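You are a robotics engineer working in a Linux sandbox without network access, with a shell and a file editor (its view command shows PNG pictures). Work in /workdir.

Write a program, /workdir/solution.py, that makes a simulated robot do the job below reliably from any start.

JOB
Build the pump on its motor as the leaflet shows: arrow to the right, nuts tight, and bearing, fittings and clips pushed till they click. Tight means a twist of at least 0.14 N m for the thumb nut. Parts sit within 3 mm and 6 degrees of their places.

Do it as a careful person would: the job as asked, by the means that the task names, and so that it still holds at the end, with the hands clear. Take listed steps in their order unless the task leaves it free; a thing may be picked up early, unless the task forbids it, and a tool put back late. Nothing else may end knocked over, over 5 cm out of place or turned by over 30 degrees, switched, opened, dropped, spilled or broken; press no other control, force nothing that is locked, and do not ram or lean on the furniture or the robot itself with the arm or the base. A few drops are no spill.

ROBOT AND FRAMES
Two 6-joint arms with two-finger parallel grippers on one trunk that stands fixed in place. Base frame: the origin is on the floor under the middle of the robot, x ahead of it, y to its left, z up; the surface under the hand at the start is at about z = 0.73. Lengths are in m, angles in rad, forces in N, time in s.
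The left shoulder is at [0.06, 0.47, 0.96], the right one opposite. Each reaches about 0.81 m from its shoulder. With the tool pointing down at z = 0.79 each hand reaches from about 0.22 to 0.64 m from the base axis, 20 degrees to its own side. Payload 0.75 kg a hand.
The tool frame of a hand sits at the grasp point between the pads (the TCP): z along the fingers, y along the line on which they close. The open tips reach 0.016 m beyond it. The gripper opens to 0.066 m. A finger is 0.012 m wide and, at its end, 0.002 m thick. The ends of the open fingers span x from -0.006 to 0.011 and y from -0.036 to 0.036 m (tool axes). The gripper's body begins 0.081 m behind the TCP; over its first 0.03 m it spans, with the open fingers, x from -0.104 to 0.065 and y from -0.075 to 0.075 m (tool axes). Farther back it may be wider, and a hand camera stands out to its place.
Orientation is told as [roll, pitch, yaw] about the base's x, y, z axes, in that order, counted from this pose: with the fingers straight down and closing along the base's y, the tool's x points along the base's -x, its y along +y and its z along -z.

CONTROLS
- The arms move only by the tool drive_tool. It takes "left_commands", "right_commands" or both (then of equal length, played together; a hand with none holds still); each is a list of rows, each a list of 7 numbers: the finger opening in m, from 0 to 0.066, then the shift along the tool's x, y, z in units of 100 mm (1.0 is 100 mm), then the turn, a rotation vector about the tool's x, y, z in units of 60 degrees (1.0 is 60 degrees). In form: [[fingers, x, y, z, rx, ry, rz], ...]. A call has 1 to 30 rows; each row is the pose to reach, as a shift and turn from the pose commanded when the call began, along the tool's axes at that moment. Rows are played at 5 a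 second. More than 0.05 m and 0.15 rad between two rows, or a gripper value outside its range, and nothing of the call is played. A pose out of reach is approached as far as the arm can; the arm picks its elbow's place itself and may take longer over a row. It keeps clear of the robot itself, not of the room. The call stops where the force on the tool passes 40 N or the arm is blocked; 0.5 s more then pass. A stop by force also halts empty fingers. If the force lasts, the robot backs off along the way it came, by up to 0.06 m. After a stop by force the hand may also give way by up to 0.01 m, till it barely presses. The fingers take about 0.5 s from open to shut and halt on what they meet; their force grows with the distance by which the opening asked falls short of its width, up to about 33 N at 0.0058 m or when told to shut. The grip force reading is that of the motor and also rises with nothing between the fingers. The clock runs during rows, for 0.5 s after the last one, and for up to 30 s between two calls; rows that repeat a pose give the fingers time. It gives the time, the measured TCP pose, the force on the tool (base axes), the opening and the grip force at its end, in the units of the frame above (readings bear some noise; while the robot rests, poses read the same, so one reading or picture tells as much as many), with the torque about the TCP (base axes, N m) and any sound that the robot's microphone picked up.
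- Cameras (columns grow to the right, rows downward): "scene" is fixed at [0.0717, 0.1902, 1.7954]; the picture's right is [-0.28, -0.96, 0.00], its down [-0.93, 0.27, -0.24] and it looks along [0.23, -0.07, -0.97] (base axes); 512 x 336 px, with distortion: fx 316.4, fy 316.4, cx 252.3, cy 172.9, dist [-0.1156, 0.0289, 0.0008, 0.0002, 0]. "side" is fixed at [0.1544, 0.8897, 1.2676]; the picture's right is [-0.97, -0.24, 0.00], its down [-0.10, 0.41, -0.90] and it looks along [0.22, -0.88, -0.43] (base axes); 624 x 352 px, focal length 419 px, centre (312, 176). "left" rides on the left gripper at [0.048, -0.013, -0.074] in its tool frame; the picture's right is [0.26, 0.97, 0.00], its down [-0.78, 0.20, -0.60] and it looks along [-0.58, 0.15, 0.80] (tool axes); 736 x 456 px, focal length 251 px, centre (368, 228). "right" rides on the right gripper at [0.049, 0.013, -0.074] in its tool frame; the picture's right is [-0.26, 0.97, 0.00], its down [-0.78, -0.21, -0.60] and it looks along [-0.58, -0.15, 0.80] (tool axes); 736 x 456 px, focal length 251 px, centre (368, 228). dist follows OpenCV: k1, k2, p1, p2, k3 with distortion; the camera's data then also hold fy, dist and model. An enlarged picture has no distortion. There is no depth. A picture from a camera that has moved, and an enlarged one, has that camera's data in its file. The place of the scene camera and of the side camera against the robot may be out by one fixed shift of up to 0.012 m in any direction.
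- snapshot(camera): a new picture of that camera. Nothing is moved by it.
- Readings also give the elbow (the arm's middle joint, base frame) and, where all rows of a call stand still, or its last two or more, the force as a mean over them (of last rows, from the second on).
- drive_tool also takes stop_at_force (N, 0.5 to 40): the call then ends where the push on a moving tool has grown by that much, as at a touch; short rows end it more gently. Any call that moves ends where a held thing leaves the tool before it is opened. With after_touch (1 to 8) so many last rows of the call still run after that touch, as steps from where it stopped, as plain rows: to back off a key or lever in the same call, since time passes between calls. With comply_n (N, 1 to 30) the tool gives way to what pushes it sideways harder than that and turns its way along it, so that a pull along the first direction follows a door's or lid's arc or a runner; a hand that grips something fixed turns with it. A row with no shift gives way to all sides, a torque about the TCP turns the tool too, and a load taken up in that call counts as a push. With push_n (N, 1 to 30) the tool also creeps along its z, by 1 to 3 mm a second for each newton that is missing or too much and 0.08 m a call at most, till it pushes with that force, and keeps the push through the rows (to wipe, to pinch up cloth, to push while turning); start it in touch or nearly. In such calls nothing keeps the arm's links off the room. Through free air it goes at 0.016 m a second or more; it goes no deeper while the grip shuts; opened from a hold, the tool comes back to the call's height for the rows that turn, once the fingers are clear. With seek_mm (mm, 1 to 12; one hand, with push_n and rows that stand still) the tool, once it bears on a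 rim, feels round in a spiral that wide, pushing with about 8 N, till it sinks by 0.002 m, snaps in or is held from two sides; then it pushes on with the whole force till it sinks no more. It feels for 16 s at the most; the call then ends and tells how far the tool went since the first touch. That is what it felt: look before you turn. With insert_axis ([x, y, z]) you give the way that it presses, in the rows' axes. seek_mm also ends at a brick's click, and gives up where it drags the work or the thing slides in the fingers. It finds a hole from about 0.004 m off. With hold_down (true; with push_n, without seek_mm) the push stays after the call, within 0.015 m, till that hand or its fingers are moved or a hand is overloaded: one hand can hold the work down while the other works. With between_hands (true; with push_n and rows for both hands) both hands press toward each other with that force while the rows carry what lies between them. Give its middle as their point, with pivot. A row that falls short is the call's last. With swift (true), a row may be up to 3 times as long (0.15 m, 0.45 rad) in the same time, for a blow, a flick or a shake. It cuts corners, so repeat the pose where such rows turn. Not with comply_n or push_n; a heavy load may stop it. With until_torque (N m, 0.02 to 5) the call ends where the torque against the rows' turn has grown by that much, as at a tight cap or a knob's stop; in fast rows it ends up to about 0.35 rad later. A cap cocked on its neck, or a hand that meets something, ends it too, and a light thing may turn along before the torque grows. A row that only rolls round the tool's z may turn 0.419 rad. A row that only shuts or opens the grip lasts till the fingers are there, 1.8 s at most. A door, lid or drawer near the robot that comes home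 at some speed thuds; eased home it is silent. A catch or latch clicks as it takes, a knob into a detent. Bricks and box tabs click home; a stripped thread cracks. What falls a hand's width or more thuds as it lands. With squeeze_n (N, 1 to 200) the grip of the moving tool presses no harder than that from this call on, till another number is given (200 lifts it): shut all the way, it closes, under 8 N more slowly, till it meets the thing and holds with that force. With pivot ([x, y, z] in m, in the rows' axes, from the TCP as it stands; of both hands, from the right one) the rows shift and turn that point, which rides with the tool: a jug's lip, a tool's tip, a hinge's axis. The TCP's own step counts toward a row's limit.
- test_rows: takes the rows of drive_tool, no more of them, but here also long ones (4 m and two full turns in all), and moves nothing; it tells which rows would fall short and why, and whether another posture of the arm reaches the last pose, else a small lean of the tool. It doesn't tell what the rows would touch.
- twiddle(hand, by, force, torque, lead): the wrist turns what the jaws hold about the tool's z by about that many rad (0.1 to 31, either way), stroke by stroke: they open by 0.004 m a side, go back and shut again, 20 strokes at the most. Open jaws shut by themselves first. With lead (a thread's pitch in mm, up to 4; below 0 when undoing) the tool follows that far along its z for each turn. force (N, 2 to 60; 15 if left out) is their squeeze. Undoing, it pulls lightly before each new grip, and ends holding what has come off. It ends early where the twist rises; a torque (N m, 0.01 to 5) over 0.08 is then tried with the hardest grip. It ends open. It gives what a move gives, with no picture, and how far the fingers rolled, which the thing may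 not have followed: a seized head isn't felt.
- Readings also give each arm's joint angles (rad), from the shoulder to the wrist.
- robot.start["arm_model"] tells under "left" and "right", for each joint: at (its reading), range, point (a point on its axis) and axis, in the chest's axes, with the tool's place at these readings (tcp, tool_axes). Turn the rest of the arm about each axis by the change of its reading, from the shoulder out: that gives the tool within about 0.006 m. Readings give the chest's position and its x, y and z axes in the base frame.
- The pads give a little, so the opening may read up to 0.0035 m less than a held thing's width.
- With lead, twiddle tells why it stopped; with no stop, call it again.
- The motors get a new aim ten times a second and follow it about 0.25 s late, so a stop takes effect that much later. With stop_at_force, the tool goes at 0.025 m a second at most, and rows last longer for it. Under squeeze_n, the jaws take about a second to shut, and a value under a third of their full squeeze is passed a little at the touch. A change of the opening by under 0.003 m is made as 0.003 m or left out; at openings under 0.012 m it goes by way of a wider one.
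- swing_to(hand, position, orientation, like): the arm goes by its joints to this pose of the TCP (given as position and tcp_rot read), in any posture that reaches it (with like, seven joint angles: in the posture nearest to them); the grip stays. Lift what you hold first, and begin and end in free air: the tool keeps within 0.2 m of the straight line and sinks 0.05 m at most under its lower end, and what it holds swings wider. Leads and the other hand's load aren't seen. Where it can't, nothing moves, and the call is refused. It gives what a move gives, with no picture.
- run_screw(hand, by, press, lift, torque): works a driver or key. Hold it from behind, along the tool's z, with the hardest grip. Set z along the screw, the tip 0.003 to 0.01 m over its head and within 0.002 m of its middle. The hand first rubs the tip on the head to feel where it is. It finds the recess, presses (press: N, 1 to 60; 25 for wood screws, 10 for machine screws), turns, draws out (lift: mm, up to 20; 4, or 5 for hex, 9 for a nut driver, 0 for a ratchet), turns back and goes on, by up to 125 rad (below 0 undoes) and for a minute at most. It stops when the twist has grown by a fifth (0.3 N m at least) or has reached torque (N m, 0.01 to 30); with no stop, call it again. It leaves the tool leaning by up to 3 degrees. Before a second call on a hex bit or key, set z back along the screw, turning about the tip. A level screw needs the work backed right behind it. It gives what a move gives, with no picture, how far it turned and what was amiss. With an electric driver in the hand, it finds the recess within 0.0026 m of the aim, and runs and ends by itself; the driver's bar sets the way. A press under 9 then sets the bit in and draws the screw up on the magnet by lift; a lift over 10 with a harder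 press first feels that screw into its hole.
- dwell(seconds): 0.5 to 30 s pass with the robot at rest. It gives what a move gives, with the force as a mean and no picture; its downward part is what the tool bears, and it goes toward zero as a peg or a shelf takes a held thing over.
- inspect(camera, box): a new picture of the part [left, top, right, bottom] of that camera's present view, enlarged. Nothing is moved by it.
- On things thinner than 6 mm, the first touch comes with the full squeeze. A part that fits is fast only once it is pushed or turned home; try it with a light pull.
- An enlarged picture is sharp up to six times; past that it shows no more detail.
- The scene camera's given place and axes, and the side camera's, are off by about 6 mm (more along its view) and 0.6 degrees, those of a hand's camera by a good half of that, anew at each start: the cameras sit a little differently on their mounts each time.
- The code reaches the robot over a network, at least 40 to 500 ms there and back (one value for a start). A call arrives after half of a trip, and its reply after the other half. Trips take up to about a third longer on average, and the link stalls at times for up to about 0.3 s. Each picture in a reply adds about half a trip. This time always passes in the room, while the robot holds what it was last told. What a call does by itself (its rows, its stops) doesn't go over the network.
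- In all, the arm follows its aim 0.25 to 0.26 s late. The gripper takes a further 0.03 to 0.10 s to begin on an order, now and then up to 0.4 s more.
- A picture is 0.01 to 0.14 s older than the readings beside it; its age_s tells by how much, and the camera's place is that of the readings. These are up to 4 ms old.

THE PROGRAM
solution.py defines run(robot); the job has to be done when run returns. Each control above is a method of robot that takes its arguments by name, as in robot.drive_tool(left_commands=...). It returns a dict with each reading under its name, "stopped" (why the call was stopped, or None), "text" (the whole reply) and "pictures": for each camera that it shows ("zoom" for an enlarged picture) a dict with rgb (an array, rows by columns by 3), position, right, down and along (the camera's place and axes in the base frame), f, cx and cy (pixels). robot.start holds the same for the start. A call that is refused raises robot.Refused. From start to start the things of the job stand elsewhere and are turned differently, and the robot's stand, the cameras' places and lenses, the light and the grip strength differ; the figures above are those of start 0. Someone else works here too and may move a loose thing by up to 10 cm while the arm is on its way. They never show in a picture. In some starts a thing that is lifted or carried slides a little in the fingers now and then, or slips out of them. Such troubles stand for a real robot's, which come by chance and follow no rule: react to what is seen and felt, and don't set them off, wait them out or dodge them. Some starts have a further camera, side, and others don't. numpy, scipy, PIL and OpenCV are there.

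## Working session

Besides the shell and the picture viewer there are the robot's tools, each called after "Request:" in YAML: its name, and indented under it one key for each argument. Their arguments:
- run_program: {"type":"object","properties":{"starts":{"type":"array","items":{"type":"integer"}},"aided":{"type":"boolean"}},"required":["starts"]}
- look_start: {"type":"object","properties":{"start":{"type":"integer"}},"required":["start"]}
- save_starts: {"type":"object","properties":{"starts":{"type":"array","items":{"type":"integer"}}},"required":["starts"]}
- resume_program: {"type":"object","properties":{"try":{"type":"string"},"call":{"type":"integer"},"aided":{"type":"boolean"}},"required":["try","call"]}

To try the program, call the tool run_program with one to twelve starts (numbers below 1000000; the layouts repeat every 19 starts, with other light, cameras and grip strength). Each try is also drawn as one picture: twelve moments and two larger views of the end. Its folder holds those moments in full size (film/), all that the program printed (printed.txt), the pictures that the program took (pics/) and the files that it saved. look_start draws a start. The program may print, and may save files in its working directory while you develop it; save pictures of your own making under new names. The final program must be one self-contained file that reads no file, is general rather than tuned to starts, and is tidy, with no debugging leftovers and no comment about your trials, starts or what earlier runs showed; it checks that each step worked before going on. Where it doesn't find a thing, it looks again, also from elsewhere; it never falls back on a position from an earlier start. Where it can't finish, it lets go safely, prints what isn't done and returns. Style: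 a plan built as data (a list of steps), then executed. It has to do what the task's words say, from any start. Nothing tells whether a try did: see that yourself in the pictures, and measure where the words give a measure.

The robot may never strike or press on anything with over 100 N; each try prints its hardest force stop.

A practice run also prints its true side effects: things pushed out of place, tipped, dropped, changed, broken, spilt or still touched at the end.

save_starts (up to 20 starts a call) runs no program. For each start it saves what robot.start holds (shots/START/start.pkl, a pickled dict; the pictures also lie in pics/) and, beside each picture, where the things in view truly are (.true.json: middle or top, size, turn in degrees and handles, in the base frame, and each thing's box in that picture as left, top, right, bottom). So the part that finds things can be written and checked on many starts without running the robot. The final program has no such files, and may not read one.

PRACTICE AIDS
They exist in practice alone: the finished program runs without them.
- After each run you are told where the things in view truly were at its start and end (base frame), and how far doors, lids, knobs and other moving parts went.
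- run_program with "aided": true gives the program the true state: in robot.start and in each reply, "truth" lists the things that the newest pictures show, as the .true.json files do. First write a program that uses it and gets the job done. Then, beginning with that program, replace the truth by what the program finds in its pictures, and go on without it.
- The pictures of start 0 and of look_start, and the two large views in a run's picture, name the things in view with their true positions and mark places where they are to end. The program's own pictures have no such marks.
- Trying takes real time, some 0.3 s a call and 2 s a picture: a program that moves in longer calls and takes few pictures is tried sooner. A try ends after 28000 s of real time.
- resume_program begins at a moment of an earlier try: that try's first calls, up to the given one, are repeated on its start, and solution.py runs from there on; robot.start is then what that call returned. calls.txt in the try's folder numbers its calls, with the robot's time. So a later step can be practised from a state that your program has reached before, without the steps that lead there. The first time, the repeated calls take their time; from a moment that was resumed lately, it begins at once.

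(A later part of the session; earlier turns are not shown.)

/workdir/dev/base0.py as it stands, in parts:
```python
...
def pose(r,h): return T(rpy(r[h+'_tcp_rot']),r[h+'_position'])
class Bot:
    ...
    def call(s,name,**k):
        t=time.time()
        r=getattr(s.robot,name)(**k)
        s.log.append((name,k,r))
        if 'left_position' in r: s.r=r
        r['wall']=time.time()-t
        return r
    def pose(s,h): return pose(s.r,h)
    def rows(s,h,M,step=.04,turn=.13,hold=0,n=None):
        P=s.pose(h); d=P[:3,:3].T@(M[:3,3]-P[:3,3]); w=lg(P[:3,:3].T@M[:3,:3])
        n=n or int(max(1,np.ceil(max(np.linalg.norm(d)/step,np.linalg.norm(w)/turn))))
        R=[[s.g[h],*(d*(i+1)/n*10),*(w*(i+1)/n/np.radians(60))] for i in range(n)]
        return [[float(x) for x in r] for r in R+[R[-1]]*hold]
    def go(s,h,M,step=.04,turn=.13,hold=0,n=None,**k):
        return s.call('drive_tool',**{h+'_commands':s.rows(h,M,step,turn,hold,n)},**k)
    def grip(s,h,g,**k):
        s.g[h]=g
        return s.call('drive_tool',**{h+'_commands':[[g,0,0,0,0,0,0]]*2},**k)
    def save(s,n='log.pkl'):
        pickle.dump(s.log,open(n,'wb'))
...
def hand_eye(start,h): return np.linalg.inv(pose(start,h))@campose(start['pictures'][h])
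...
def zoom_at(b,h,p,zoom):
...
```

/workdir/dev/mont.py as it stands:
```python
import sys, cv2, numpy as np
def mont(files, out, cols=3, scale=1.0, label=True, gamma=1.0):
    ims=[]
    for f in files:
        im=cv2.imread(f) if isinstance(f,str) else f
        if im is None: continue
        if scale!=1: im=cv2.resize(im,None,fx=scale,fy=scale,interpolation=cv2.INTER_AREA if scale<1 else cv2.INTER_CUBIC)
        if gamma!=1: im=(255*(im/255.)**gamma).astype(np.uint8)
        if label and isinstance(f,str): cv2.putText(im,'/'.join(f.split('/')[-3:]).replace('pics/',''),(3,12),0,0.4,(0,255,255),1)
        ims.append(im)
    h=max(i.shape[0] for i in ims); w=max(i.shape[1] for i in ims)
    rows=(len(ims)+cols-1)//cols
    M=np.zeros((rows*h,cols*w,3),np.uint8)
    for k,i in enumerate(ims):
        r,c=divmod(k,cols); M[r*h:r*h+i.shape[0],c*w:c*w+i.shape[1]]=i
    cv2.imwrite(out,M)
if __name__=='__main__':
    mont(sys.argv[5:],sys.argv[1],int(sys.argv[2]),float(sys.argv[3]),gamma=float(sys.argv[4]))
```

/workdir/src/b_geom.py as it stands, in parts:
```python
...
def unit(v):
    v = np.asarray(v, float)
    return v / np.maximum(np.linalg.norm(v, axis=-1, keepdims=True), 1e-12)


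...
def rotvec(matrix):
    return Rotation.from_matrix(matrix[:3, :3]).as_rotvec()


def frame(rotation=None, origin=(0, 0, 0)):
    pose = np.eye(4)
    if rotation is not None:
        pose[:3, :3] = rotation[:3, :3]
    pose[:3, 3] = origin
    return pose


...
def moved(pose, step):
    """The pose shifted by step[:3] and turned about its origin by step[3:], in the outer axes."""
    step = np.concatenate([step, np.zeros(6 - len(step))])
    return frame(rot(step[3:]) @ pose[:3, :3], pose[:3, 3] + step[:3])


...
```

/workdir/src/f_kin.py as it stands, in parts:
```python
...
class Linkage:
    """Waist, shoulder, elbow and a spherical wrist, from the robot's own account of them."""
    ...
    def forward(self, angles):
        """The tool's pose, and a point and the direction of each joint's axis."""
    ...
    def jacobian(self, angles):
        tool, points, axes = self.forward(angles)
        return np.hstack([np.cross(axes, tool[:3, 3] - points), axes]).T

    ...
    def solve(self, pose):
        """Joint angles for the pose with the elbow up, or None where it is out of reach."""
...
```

```bash
cd /workdir; cat $(ls -d runs/* | tail -1)/out.txt | tr -s ' '
```

```text
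dwell [ 0. -0.1 -0.9 -2.8 -0. -0.6] [-0.8 -0. 3.6 2.6 -5.6 -2.2] [ 0. 0. 2. 2. -2. -2.] [-0.6, 0.6, 1.5] [0.03, -0.02, 0.04]
dwell [-0.1 0.1 -1.3 -1.3 1.4 0.4] [-0.8 0.8 3.4 2.3 -4.2 -1.1] [ 0. 0. 2. 2. -3. -2.] [-0.1, -0.4, 1.5] [0.04, 0.06, 0.01]
dwell [-0.2 0.1 -1.9 -1.3 1.4 0.4] [-0.6 1.1 4.9 2.2 -6.1 -0.9] [ 0. 1. 4. 2. -3. -2.] [-0.4, 0.4, 0.6] [0.04, 0.02, 0.04]
dwell [-0.2 0.3 -2.3 0.1 2.8 0.4] [-1. 2.1 4.4 2.4 -4.6 -1.3] [ 0. 1. 4. 2. -3. -4.] [0.2, -0.8, 0.7] [0.04, -0.03, 0.03]
dwell [-0.2 0.4 -2.7 0.1 2.8 0.4] [-1.1 2.3 5.6 2.5 -5.9 -1.4] [ 0. 1. 6. 2. -3. -4.] [0.1, 0.3, 0.1] [0.01, 0.0, 0.01]
dwell [-0.2 0.6 -3. 0.8 3.5 0.4] [-1.4 2.7 5.8 2.6 -5.5 -1.8] [ 0. 1. 6. 2. -3. -4.] [0.1, -0.6, 0.7] [0.05, 0.02, 0.01]
zero [-0.2 0.6 -3.2 0.8 3.5 0.4] [-1.4 2.9 6.2 2.6 -6.1 -1.8] [ 0. 1. 6. 2. -3. -4.] [0.3, -0.1, 0.6] [0.01, 0.02, 0.02]
zero [-0.5 0.8 -3.1 0.8 3.5 0.4] [-1.3 1.6 7.7 2.5 -6.4 -1.6] [ 0. 3. 6. 2. -3. -4.] [-0.5, 1.3, 0.4] [0.04, 0.02, 0.05]
zero [-0.5 0.9 -3.3 0.8 3.5 0.4] [-1.4 1.6 8.5 2.6 -7.1 -1.8] [ 0. 3. 6. 4. -3. -4.] [-1.2, 0.7, 0.2] [-0.01, 0.04, 0.06]
zero [-0.5 0.9 -3.5 0.8 3.5 0.4] [-1.4 1.8 8.9 2.6 -7.7 -1.8] [ 0. 3. 6. 4. -3. -4.] [0.1, 0.1, 0.6] [0.04, 0.01, 0.03]
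zero [-0.5 1. -3.6 2.2 4.9 0.4] [-1.6 2.8 7.4 2.7 -5.2 -2. ] [ 0. 3. 7. 4. -3. -4.] [0.1, -0.2, -0.6] [0.04, 0.02, 0.01]
zero [-0.2 0.9 -3.8 2.2 4.9 0.4] [-1.9 3.9 6.4 2.8 -5.3 -2.4] [ 0. 3. 7. 4. -3. -4.] [0.0, -0.6, 0.6] [0.0, 0.02, 0.02]
tiny [-0.2 0.9 -4. 2.2 4.9 0.4] [-1.9 4. 6.8 2.8 -5.9 -2.4] [ 0. 3. 7. 4. -3. -4.] [-0.5, 1.0, 0.7] [0.0, 0.03, 0.02]
tiny [-0.2 1. -4.1 2.2 4.9 0.4] [-2.1 3.9 7.4 2.8 -6.3 -2.6] [ 0. 3. 7. 4. -3. -4.] [-0.4, 0.6, -0.1] [-0.02, 0.01, 0.01]
tiny [-0.2 1. -4.2 2.2 4.9 0.4] [-2.1 4. 7.6 2.8 -6.6 -2.6] [ 0. 3. 7. 4. -5. -4.] [-0.4, 0.2, 0.2] [0.04, 0.0, 0.03]
tiny [-0.2 1.1 -4.3 2.2 4.9 0.4] [-2.3 3.9 8.1 2.9 -7. -2.8] [-2. 3. 7. 4. -5. -4.] [-0.5, 0.1, 0.1] [0.0, 0.01, -0.03]
tiny [-0.5 1.1 -4.4 2.2 4.9 0.4] [-1.8 3.3 9.3 2.7 -7.7 -2.2] [-2. 3. 7. 4. -5. -4.] [-0.5, 0.4, -0.1] [0.0, 0.02, -0.02]
tiny [-0.5 1.1 -4.5 3.6 6.3 0.4] [-1.8 4.5 7.5 2.8 -5. -2.2] [-2. 3. 7. 4. -5. -4.] [0.4, 0.0, 0.2] [0.02, 0.01, 0.0]
tiny [-0.5 1.1 -4.6 3.6 6.3 0.4] [-1.8 4.6 7.7 2.8 -5.3 -2.2] [-2. 5. 7. 4. -5. -4.] [0.5, 0.2, 0.8] [0.0, 0.02, 0.02]
tiny [-0.5 1.2 -4.7 3.6 6.3 0.4] [-1.9 4.5 8.2 2.8 -5.7 -2.4] [-2. 5. 7. 4. -5. -4.] [-0.3, -0.4, 0.4] [0.02, -0.01, 0.04]
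back [ -0.9 1.7 -16.3 18.6 21. -1.6] [ -2.4 25.8 12.6 3.9 -10.4 -5.3] [-2. 26. 13. 4. -9. -6.] [0.9, -1.4, -1.8] [0.03, 0.02, -0.02]
back [ -0.9 1.5 -13.4 14.3 16.8 -1.6] [ -2.1 19.9 12.4 3.7 -10.4 -4.9] [-2. 21. 11. 4. -9. -6.] [1.9, -0.8, -0.4] [0.03, 0.02, -0.01]
back [ -1.2 2.3 -14.8 17.9 20.3 -1.6] [-2.9 21.6 13.8 4.1 -8.4 -5.9] [-2. 22. 13. 4. -5. -6.] [1.0, -0.6, -1.5] [0.03, -0.05, 0.02]
back [ -1.3 2.4 -15.3 19.3 21.7 -1.6] [-2.9 22.8 13.4 4.1 -7.2 -5.9] [-2. 24. 11. 4. -3. -6.] [0.6, -0.6, -0.7] [-0.01, -0.04, -0.02]
back [ -0.8 2.5 -16.8 22.2 24.5 -1.6] [-3.9 27.5 10.8 4.4 -5.3 -7.1] [-4. 28. 11. 4. -3. -9.] [-0.4, 0.2, -1.8] [0.0, 0.01, -0.01]
back [ 0.2 1.7 -14.8 15.8 18.2 -1.6] [ -4.2 24.4 10.1 4.5 -10.6 -7.4] [ -4. 24. 11. 4. -10. -9.] [2.1, -1.1, -0.5] [-0.04, -0.01, 0.02]
back [ 0.1 2. -16.3 16.5 18.9 -1.6] [ -4.6 25.6 13.3 4.6 -14. -7.8] [ -4. 28. 11. 4. -10. -9.] [1.4, -1.4, -1.4] [-0.03, -0.02, 0.02]
back [ 0.1 1.8 -15.5 16.5 18.9 -1.6] [ -4.2 25.3 11.1 4.5 -11.4 -7.4] [-4. 24. 11. 4. -9. -9.] [1.1, -1.5, -0.7] [0.0, -0.01, -0.02]
slow [ 0.1 2. -2.9 2.2 4.9 -1.6] [-4.5 1.1 7.4 4.4 -3.5 -7.7] [-4. 1. 7. 4. -2. -9.] [-0.3, 0.4, 0.1] [0.06, 0.03, 0.02]
slow [ 1. 1. -1.4 -1.3 1.4 -1.6] [-4.4 1.2 3. 4.3 -4.3 -7.5] [-4. 0. 4. 4. -3. -9.] [0.2, 0.4, 0.6] [-0.01, 0.02, -0.03]
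slow [ 1. 1.1 -2.4 -0.6 2.1 -1.6] [-4.5 2.5 4.4 4.4 -6. -7.7] [-4. 3. 4. 4. -3. -9.] [-0.5, -0.1, 1.0] [0.02, 0.01, -0.04]
slow [ 0.8 1.2 -0.8 -2.1 0.7 -1.6] [-4.4 -0.8 4.2 4.3 -4.4 -7.5] [-4. 0. 4. 4. -2. -9.] [0.2, 0.7, 1.2] [0.02, 0.03, -0.01]
slow [ 0.7 1.3 -1.3 0.1 2.8 -1.6] [-4.4 0.9 2.8 4.3 -1.7 -7.5] [-4. 0. 4. 4. -2. -9.] [0.1, 0.4, 1.2] [0.07, 0.01, 0.01]
slow [ 1. 1. -1.6 -1.3 1.4 -1.6] [-4.4 1.4 3.5 4.3 -4.9 -7.5] [-4. 1. 4. 4. -3. -9.] [0.5, -0.4, 0.7] [0.02, 0.02, 0.0]
slow [ 0.8 1.1 -1.8 -1.3 1.4 -1.6] [-4.2 0.9 4.9 4.3 -5.8 -7.3] [-4. 1. 4. 4. -3. -9.] [0.3, 0.0, 0.4] [0.05, 0.03, -0.04]
slow [ 0.6 1.4 -1.6 -0.6 2.1 -1.6] [-4.3 0.2 5.1 4.3 -4.3 -7.5] [-4. 1. 4. 4. -2. -9.] [-0.4, 0.5, 0.3] [-0.02, 0.01, -0.01]
```

```bash
cd /workdir; cat > solution.py <<'E'
import sys,os
sys.path.insert(0,'/workdir/dev')
import base0 as B
from env import *
np.set_printoptions(precision=1,linewidth=250)
def run(robot):
    b=B.Bot(robot); st=robot.start
    b.go('left',frame(rot(Z*-.8)@FINGERS_DOWN,(.35,.3,.95))); b.go('right',frame(rot(Z*.8)@FINGERS_DOWN,(.33,-.3,.95)))
    for h,xy in(('left',(.45,.42)),('right',(.45,-.42))):
        b.go(h,frame(FINGERS_DOWN,(*xy,.84)))
        for g in(.066,.04,.02,0):
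            b.grip(h,g); b.call('inspect',camera=h,box=[246,150,490,302]); 
            if g in(.066,0): b.call('snapshot',camera=h)
    b.grip('left',.066); b.grip('right',.066)
    E=B.hand_eye(st,'right')
    for yaw in(-.8,-.8-1.57):
        b.go('left',frame(rot(Z*yaw)@FINGERS_DOWN,(.36,.07,.98)))
        R=rot(Z*(1.57-.8))@rot(Y*-1.0)@FINGERS_DOWN if 1 else 0
        tgt=np.array([.36,.07,1.03]); ray=R@E[:3,:3]@unit([0,-.3,1])
        b.go('right',frame(R,tgt-ray*.27-R@E[:3,3])); B.zoom_at(b,'right',tgt,2.0); B.zoom_at(b,'right',tgt-[0,0,.04],5.0)
    b.go('right',frame(rot(Z*.8)@FINGERS_DOWN,(.33,-.3,.95)))
    h='left'; L=Linkage(st['arm_model'][h],st['chest position']); b.grip(h,0)
    b.go(h,frame(FINGERS_DOWN,(.45,.42,.95)))
    b.go(h,frame(rot(Z*-.3)@rot(Y*-.3)@FINGERS_DOWN,(.48,.40,.78))); b.call('dwell',seconds=20)
    q0=L.solve(b.pose(h)); cur=np.zeros(6); data=[]
    def send(ds):
        nonlocal cur
        A=L.forward(q0+cur)[0]; rows=[]
        for d in ds:
            D=inv(A)@L.forward(q0+d)[0]; rows.append([0,*map(float,D[:3,3]*10),*map(float,rotvec(D)/(60*DEG))])
        cur=np.array(ds[-1]); r=b.call('drive_tool',left_commands=rows)
        data.append((q0+cur,L.solve(b.pose(h)),np.array(r['left_mean force']+r['left_torque']),b.pose(h),r['stopped']))
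    P0=L.forward(q0)[0]
    for dz in(10,20,30,40,45,50,55,60): d0=L.solve(moved(P0,[0,0,-dz*MM]))-q0; send([d0]*4); b.call('inspect',camera=h,box=[0,0,736,456])
    for j in range(6):
        for k in(1,2,1,0,-1,-2,-1,0): send([d0+np.eye(6)[j]*k*(.012,.006,.008,.025,.02,.04)[j]]*4)
    send([d0/2,d0*0,d0*0,d0*0])
    pickle.dump((L.__dict__,data),open('data.pkl','wb'))
    b.save()
E
```

```text
(no output)
```

Request:
run_program:
  starts: [0]

```text
start 0: the program ran to its end; ended at 176 s after 104 calls; force stops 1, the hardest at 44 N; side effects: none; picture: runs/010_start0/film.png
truly, at the start (base frame, m): bearing housing middle [0.259, 0.318, 0.741], turned -129.0 degrees; pump diaphragm middle [0.614, 0.382, 0.735], turned 68.0 degrees; valve plate middle [0.376, 0.145, 0.736], turned -18.0 degrees; valve cartridge middle [0.248, 0.166, 0.739], turned -177.0 degrees; valve cartridge middle [0.295, 0.192, 0.739], turned 119.0 degrees; valve cartridge middle [0.541, 0.153, 0.739], turned 93.0 degrees; valve cartridge middle [0.386, -0.007, 0.736], turned -105.0 degrees; pump cover middle [0.27, -0.081, 0.745], turned -123.0 degrees; drive bearing middle [0.349, -0.015, 0.737], turned 174.0 degrees; thumb nut middle [0.363, -0.102, 0.737], turned 104.0 degrees; thumb nut middle [0.344, -0.186, 0.737], turned 27.0 degrees; thumb nut middle [0.477, -0.168, 0.737], turned -171.0 degrees; thumb nut middle [0.41, -0.11, 0.737], turned 145.0 degrees; port fitting middle [0.505, 0.257, 0.742], turned 76.0 degrees; port clip middle [0.561, -0.21, 0.737], turned 168.0 degrees; port fitting middle [0.311, -0.244, 0.742], turned 54.0 degrees
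truly, at the end (base frame, m): bearing housing middle [0.259, 0.318, 0.741], turned -129.0 degrees; pump diaphragm middle [0.614, 0.382, 0.735], turned 68.0 degrees; valve plate middle [0.376, 0.145, 0.736], turned -18.0 degrees; valve cartridge middle [0.248, 0.166, 0.739], turned -177.0 degrees; valve cartridge middle [0.295, 0.192, 0.739], turned 119.0 degrees; valve cartridge middle [0.541, 0.153, 0.739], turned 93.0 degrees; valve cartridge middle [0.386, -0.007, 0.736], turned -105.0 degrees; pump cover middle [0.27, -0.081, 0.745], turned -123.0 degrees; drive bearing middle [0.349, -0.015, 0.737], turned 174.0 degrees; thumb nut middle [0.363, -0.102, 0.737], turned 104.0 degrees; thumb nut middle [0.344, -0.186, 0.737], turned 27.0 degrees; thumb nut middle [0.477, -0.168, 0.737], turned -171.0 degrees; thumb nut middle [0.41, -0.11, 0.737], turned 145.0 degrees; port fitting middle [0.505, 0.257, 0.742], turned 76.0 degrees; port clip middle [0.561, -0.21, 0.737], turned 168.0 degrees; port fitting middle [0.311, -0.244, 0.742], turned 54.0 degrees
```

```bash
cd /workdir; d=$(ls -d runs/* | tail -1); python3 dev/mont.py dev/m.png 3 0.85 0.55 $(ls $d/pics/*zoom.png | sed -n '1p;4p;9,12p'); cd dev; python3 - <<E
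from env import *
np.set_printoptions(precision=1)
d,data=pickle.load(open('../$d/data.pkl','rb')); L=object.__new__(Linkage); L.__dict__=d
for c,q,w,P,s in data[:9]: print(P[:3,3]*1000,rotvec(P@FINGERS_DOWN)/DEG,(c-q)*1000,w[:3],w[3:]*100,s)
A=np.array([c-q for c,q,w,P,s in data]); Tq=np.array([L.jacobian(q).T@w for c,q,w,P,s in data])
for j in range(6):
    k=np.polyfit(A[:,j],Tq[:,j],1); print(j,k*[1,100],np.ptp(A[:,j])*1000,np.corrcoef(A[:,j],Tq[:,j])[0,1].round(2))
E
```

```text
Traceback (most recent call last):
  File "<stdin>", line 4, in <module>
ValueError: matmul: Input operand 1 has a mismatch in its core dimension 0, with gufunc signature (n?,k),(k,m?)->(n?,m?) (size 3 is different from 4)
```

View /workdir/dev/m.png

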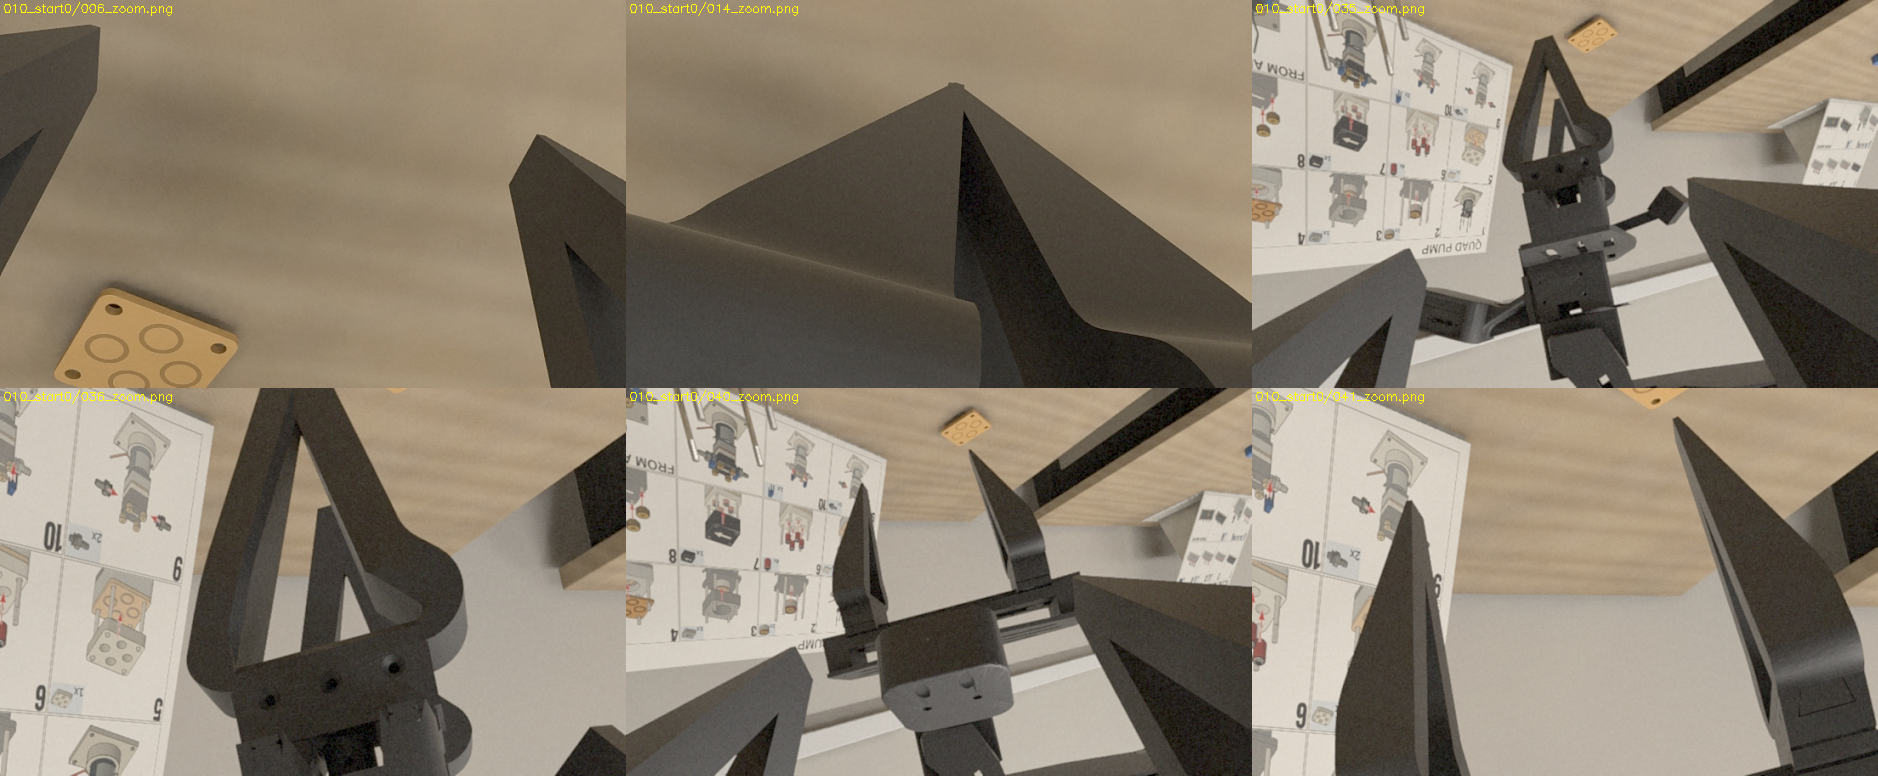

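```bash
cd /workdir; ls -la . src dev runs; wc -l src/*.py dev/*.py; cat src/a_head.py src/b_geom.py src/c_shape.py
```

```text
.:
total 36
drwxr-xr-x  8 agent agent 4096 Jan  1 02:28 .
drwxr-xr-x 22 root  root  4096 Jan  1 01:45 ..
drwxr-xr-x  3 agent agent 4096 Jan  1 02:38 dev
drwxr-xr-x  2 agent agent 4096 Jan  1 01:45 pics
drwxr-xr-x 12 agent agent 4096 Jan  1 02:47 runs
drwxr-xr-x 21 agent agent 4096 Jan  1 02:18 shots
-rw-r--r--  1 agent agent 2124 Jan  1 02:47 solution.py
drwxr-xr-x  2 agent agent 4096 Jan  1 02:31 src
drwxr-xr-x  3 agent agent 4096 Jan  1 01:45 start0

dev:
total 9752
drwxr-xr-x 3 agent agent    4096 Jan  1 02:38 .
drwxr-xr-x 8 agent agent    4096 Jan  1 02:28 ..
drwxr-xr-x 2 agent agent    4096 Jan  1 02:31 __pycache__
-rw-r--r-- 1 agent agent    2342 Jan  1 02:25 base0.py
-rw-r--r-- 1 agent agent 3282800 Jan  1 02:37 cal0.pkl
-rw-r--r-- 1 agent agent 3282803 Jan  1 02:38 cal3.pkl
-rw-r--r-- 1 agent agent    2625 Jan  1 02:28 env.py
-rw-r--r-- 1 agent agent 2060420 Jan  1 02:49 m.png
-rw-r--r-- 1 agent agent 1292044 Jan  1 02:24 m2.png
-rw-r--r-- 1 agent agent     939 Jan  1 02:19 mont.py
-rw-r--r-- 1 agent agent    3200 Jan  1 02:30 motors.pkl
-rw-r--r-- 1 agent agent    1157 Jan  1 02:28 t1.py
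-rw-r--r-- 1 agent agent    2349 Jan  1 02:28 t2.py
-rw-r--r-- 1 agent agent    1465 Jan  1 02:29 t3.py
-rw-r--r-- 1 agent agent    1243 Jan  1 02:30 t4.py
-rw-r--r-- 1 agent agent    1142 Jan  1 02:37 t5.py
-rw-r--r-- 1 agent agent    1145 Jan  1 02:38 t6.py
-rw-r--r-- 1 agent agent     581 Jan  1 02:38 t7.py

runs:
total 48
drwxr-xr-x 12 agent agent 4096 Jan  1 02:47 .
drwxr-xr-x  8 agent agent 4096 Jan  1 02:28 ..
drwxr-xr-x  4 agent agent 4096 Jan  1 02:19 002_start0
drwxr-xr-x  4 agent agent 4096 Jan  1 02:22 003_start0
drwxr-xr-x  4 agent agent 4096 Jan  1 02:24 004_start0
drwxr-xr-x  4 agent agent 4096 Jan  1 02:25 005_start0
drwxr-xr-x  4 agent agent 4096 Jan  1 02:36 006_start0
drwxr-xr-x  4 agent agent 4096 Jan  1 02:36 006_start3
drwxr-xr-x  4 agent agent 4096 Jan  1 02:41 007_start3
drwxr-xr-x  4 agent agent 4096 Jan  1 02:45 008_start3
drwxr-xr-x  4 agent agent 4096 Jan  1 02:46 009_start3
drwxr-xr-x  4 agent agent 4096 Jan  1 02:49 010_start0

src:
total 40
drwxr-xr-x 2 agent agent  4096 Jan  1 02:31 .
drwxr-xr-x 8 agent agent  4096 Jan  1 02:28 ..
-rw-r--r-- 1 agent agent   426 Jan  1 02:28 a_head.py
-rw-r--r-- 1 agent agent  2445 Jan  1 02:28 b_geom.py
-rw-r--r-- 1 agent agent  6299 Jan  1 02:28 c_shape.py
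-rw-r--r-- 1 agent agent 10051 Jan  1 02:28 d_view.py
-rw-r--r-- 1 agent agent  3287 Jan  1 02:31 f_kin.py
   16 src/a_head.py
   92 src/b_geom.py
  133 src/c_shape.py
  191 src/d_view.py
   60 src/f_kin.py
   48 dev/base0.py
   46 dev/env.py
   18 dev/mont.py
   20 dev/t1.py
   35 dev/t2.py
   24 dev/t3.py
   19 dev/t4.py
   18 dev/t5.py
   21 dev/t6.py
   13 dev/t7.py
  754 total
"""Builds the quad pump on its motor.

The arms' readings are too rough for the fits of the job, so every grasp and every joint is
steered by sight: edge models of the parts are fitted to the hand cameras' pictures.
"""
import itertools

import cv2
import numpy as np
from scipy.spatial import ConvexHull
from scipy.spatial.transform import Rotation

MM = 0.001
DEG = np.pi / 180
X, Y, Z = np.eye(3)
HANDS = ("left", "right")
# ---------------------------------------------------------------- frames


def unit(v):
    v = np.asarray(v, float)
    return v / np.maximum(np.linalg.norm(v, axis=-1, keepdims=True), 1e-12)


def norm(v):
    return float(np.linalg.norm(v))


def wrap(angle):
    return (angle + np.pi) % (2 * np.pi) - np.pi


def rot(vector):
    return cv2.Rodrigues(np.asarray(vector, float))[0]


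def rotvec(matrix):
    return Rotation.from_matrix(matrix[:3, :3]).as_rotvec()


def frame(rotation=None, origin=(0, 0, 0)):
    pose = np.eye(4)
    if rotation is not None:
        pose[:3, :3] = rotation[:3, :3]
    pose[:3, 3] = origin
    return pose


def shift(x=0.0, y=0.0, z=0.0):
    return frame(None, (x, y, z))


def turn(vector):
    return frame(rot(vector))


def inv(pose):
    return frame(pose[:3, :3].T, -pose[:3, :3].T @ pose[:3, 3])


def apply(pose, points):
    return np.asarray(points, float) @ pose[:3, :3].T + pose[:3, 3]


def moved(pose, step):
    """The pose shifted by step[:3] and turned about its origin by step[3:], in the outer axes."""
    step = np.concatenate([step, np.zeros(6 - len(step))])
    return frame(rot(step[3:]) @ pose[:3, :3], pose[:3, 3] + step[:3])


def gap(pose, start):
    """The step that moves start to pose."""
    return np.concatenate([pose[:3, 3] - start[:3, 3], rotvec(pose[:3, :3] @ start[:3, :3].T)])


def blend(start, end, share):
    return moved(start, share * gap(end, start))


def align(a, b):
    """The smallest turn that takes direction a to direction b."""
    axis = np.cross(a, b)
    if norm(axis) < 1e-9 and np.dot(a, b) < 0:
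        return rot(np.pi * unit(np.cross(a, X if abs(a[0]) < 0.9 * norm(a) else Y)))
    return rot(unit(axis) * np.arctan2(norm(axis), np.dot(a, b)))


def angle_between(a, b):
    return float(np.arctan2(norm(np.cross(a, b)), np.dot(a, b)))


def heading(v):
    return float(np.arctan2(v[1], v[0]))


def cross_matrix(v):
    return np.array([[0, -v[2], v[1]], [v[2], 0, -v[0]], [-v[1], v[0], 0]])


def spread(shifts, turns, axes=None, lever=None):
    """Covariance of a step, from deviations along the given axes; the turns act through a lever."""
    sigma = np.concatenate([np.broadcast_to(shifts, 3), np.broadcast_to(turns, 3)])
    root = np.diag(sigma)
    if axes is not None:
        root = np.kron(np.eye(2), axes[:3, :3]) @ root
    if lever is not None:
        root[:3] -= cross_matrix(lever) @ root[3:]
    return root @ root.T
# ---------------------------------------------------------------- edge models


def circle(radius, count, centre=(0, 0), phase=0.0):
    angle = phase + np.arange(count) * 2 * np.pi / count
    return np.column_stack([np.cos(angle), np.sin(angle)]) * radius + centre


def corners(half):
    return [(half, half), (-half, half), (-half, -half), (half, -half)]


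class Shape:
    """Sharp edges, round outlines and convex solids of a thing. Built in mm, kept in m."""

    def __init__(self):
        self.points, self.tangents = np.zeros((0, 3)), np.zeros((0, 3))
        self.cones, self.balls, self.solids, self.hulls = [], [], [], []

    def edge(self, points, tangents):
        self.points = np.vstack([self.points, np.asarray(points) * MM])
        self.tangents = np.vstack([self.tangents, unit(tangents)])
        return self

    def line(self, a, b):
        a, b = np.asarray(a, float), np.asarray(b, float)
        count = max(2, int(norm(b - a) / 0.9 + 0.37))
        share = (np.arange(count)[:, None] + 1) / (count + 1)
        return self.edge(a + share * (b - a), np.tile(b - a, (count, 1)))

    def loop(self, polygon, z):
        for a, b in zip(polygon, [*polygon[1:], polygon[0]]):
            self.line((*a, z), (*b, z))
        return self

    def ring(self, radius, z, centre=(0, 0), keep=None):
        rim = circle(1.0, max(16, 4 * int(radius * 1.8 + 0.37)), phase=0.05)
        rim = rim if keep is None else rim[keep(rim)]
        return self.edge(np.column_stack([rim * radius + centre, np.full(len(rim), z)]),
                         np.column_stack([-rim[:, 1], rim[:, 0], np.zeros(len(rim))]))

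    def solid(self, points):
        points = np.asarray(points, float) * MM
        planes = ConvexHull(points).equations
        self.solids.append(planes[np.unique(planes.round(5), axis=0, return_index=True)[1]])
        self.hulls.append(points)
        return self

    def block(self, polygon, low, high):
        return self.solid([(*p, z) for p in polygon for z in (low, high)])

    def prism(self, polygon, low, high):
        for p in polygon:
            self.line((*p, low), (*p, high))
        return self.loop(polygon, low).loop(polygon, high).block(polygon, low, high)

    def flank(self, r0, z0, r1, z1, centre=(0, 0)):
        self.cones.append((shift(*np.multiply((*centre, z0), MM)), r0 * MM, r1 * MM, (z1 - z0) * MM))
        return self

    def drum(self, r0, z0, r1, z1, centre=(0, 0), rims=(True, True)):
        ends = ((r0, z0), (r1, z1))
        for (r, z), drawn in zip(ends, rims):
            if drawn:
                self.ring(r, z, centre)
        sides = 12 if r0 < 3 else 24
        self.solid([(*p, z) for r, z in ends for p in circle(r, sides, centre)])
        return self.flank(r0, z0, r1, z1, centre)

    def ball(self, radius, centre):
        self.balls.append((np.multiply(centre, MM), radius * MM))
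        return self

    def slab(self, half, radius, low, high, rims=(True, True)):
        """A square plate with round corners."""
        inner = half - radius
        for z in itertools.compress((low, high), rims):
            for s in (-half, half):
                self.line((-inner, s, z), (inner, s, z)).line((s, -inner, z), (s, inner, z))
            for c in corners(inner):
                self.ring(radius, z, c, lambda rim: np.all(rim * c > 0, axis=1))
        for c in corners(inner):
            self.flank(radius, low, radius, high, c)
        return self.block([p for c in corners(inner) for p in circle(radius, 12, c)], low, high)

    def add(self, other, pose=np.eye(4), edges=True):
        if edges:
            self.points = np.vstack([self.points, apply(pose, other.points)])
            self.tangents = np.vstack([self.tangents, other.tangents @ pose[:3, :3].T])
            self.cones += [(pose @ cone[0], *cone[1:]) for cone in other.cones]
            self.balls += [(apply(pose, centre), radius) for centre, radius in other.balls]
        self.solids += [planes @ inv(pose) for planes in other.solids]
        self.hulls += [apply(pose, hull) for hull in other.hulls]
        return self

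    def outline(self, eye):
        """Points and tangents of the edges and of the round outlines as they lie for this eye."""
        points, tangents = [self.points], [self.tangents]
        for pose, r0, r1, length in self.cones:
            local = apply(inv(pose), eye)
            cosine = (r0 - (r0 - r1) / length * local[2]) / max(norm(local[:2]), 1e-9)
            count = max(1, int(length / 0.9 / MM + 0.37))
            share = (np.arange(count)[:, None] + 0.5) / count
            for side in (-1, 1):
                angle = heading(local) + side * np.arccos(np.clip(cosine, -1, 1))
                out = np.array([np.cos(angle), np.sin(angle), 0]) * (abs(cosine) < 0.95)
                along = (r1 - r0) * out + length * Z
                points.append(apply(pose, r0 * out + share * along))
                tangents.append(np.tile(pose[:3, :3] @ unit(along), (count, 1)))
        for centre, radius in self.balls:
            axes, rim = align(Z, eye - centre)[:, :2], circle(1.0, 20)
            points.append(centre + radius * rim @ axes.T)
            tangents.append(rim[:, ::-1] * (-1, 1) @ axes.T)
        return np.vstack(points), np.vstack(tangents)

    def hides(self, points, eye, grown):
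        """Which of the points lie behind or in a solid that is grown by so much."""
        hidden = np.zeros(len(points), bool)
        rays = eye - points
        for planes, hull in zip(self.solids, self.hulls):
            centre = hull.mean(axis=0)
            size = np.linalg.norm(hull - centre, axis=1).max() + 2 * abs(grown)
            near = np.flatnonzero(~hidden & (np.linalg.norm(np.cross(centre - points, unit(rays)), axis=1) < size))
            rate = rays[near] @ planes[:, :3].T + 1e-12
            meet = (grown - planes[:, 3] - points[near] @ planes[:, :3].T) / rate
            enter = np.where(rate < 0, meet, 0).max(axis=1, initial=0)
            leave = np.where(rate > 0, meet, 1).min(axis=1, initial=1)
            hidden[near] = enter < leave
        return hidden

    def clearance(self, points):
        """About how far each point is from the solids."""
        return np.min([(points @ p[:, :3].T + p[:, 3]).max(axis=1) for p in self.solids], axis=0)
```

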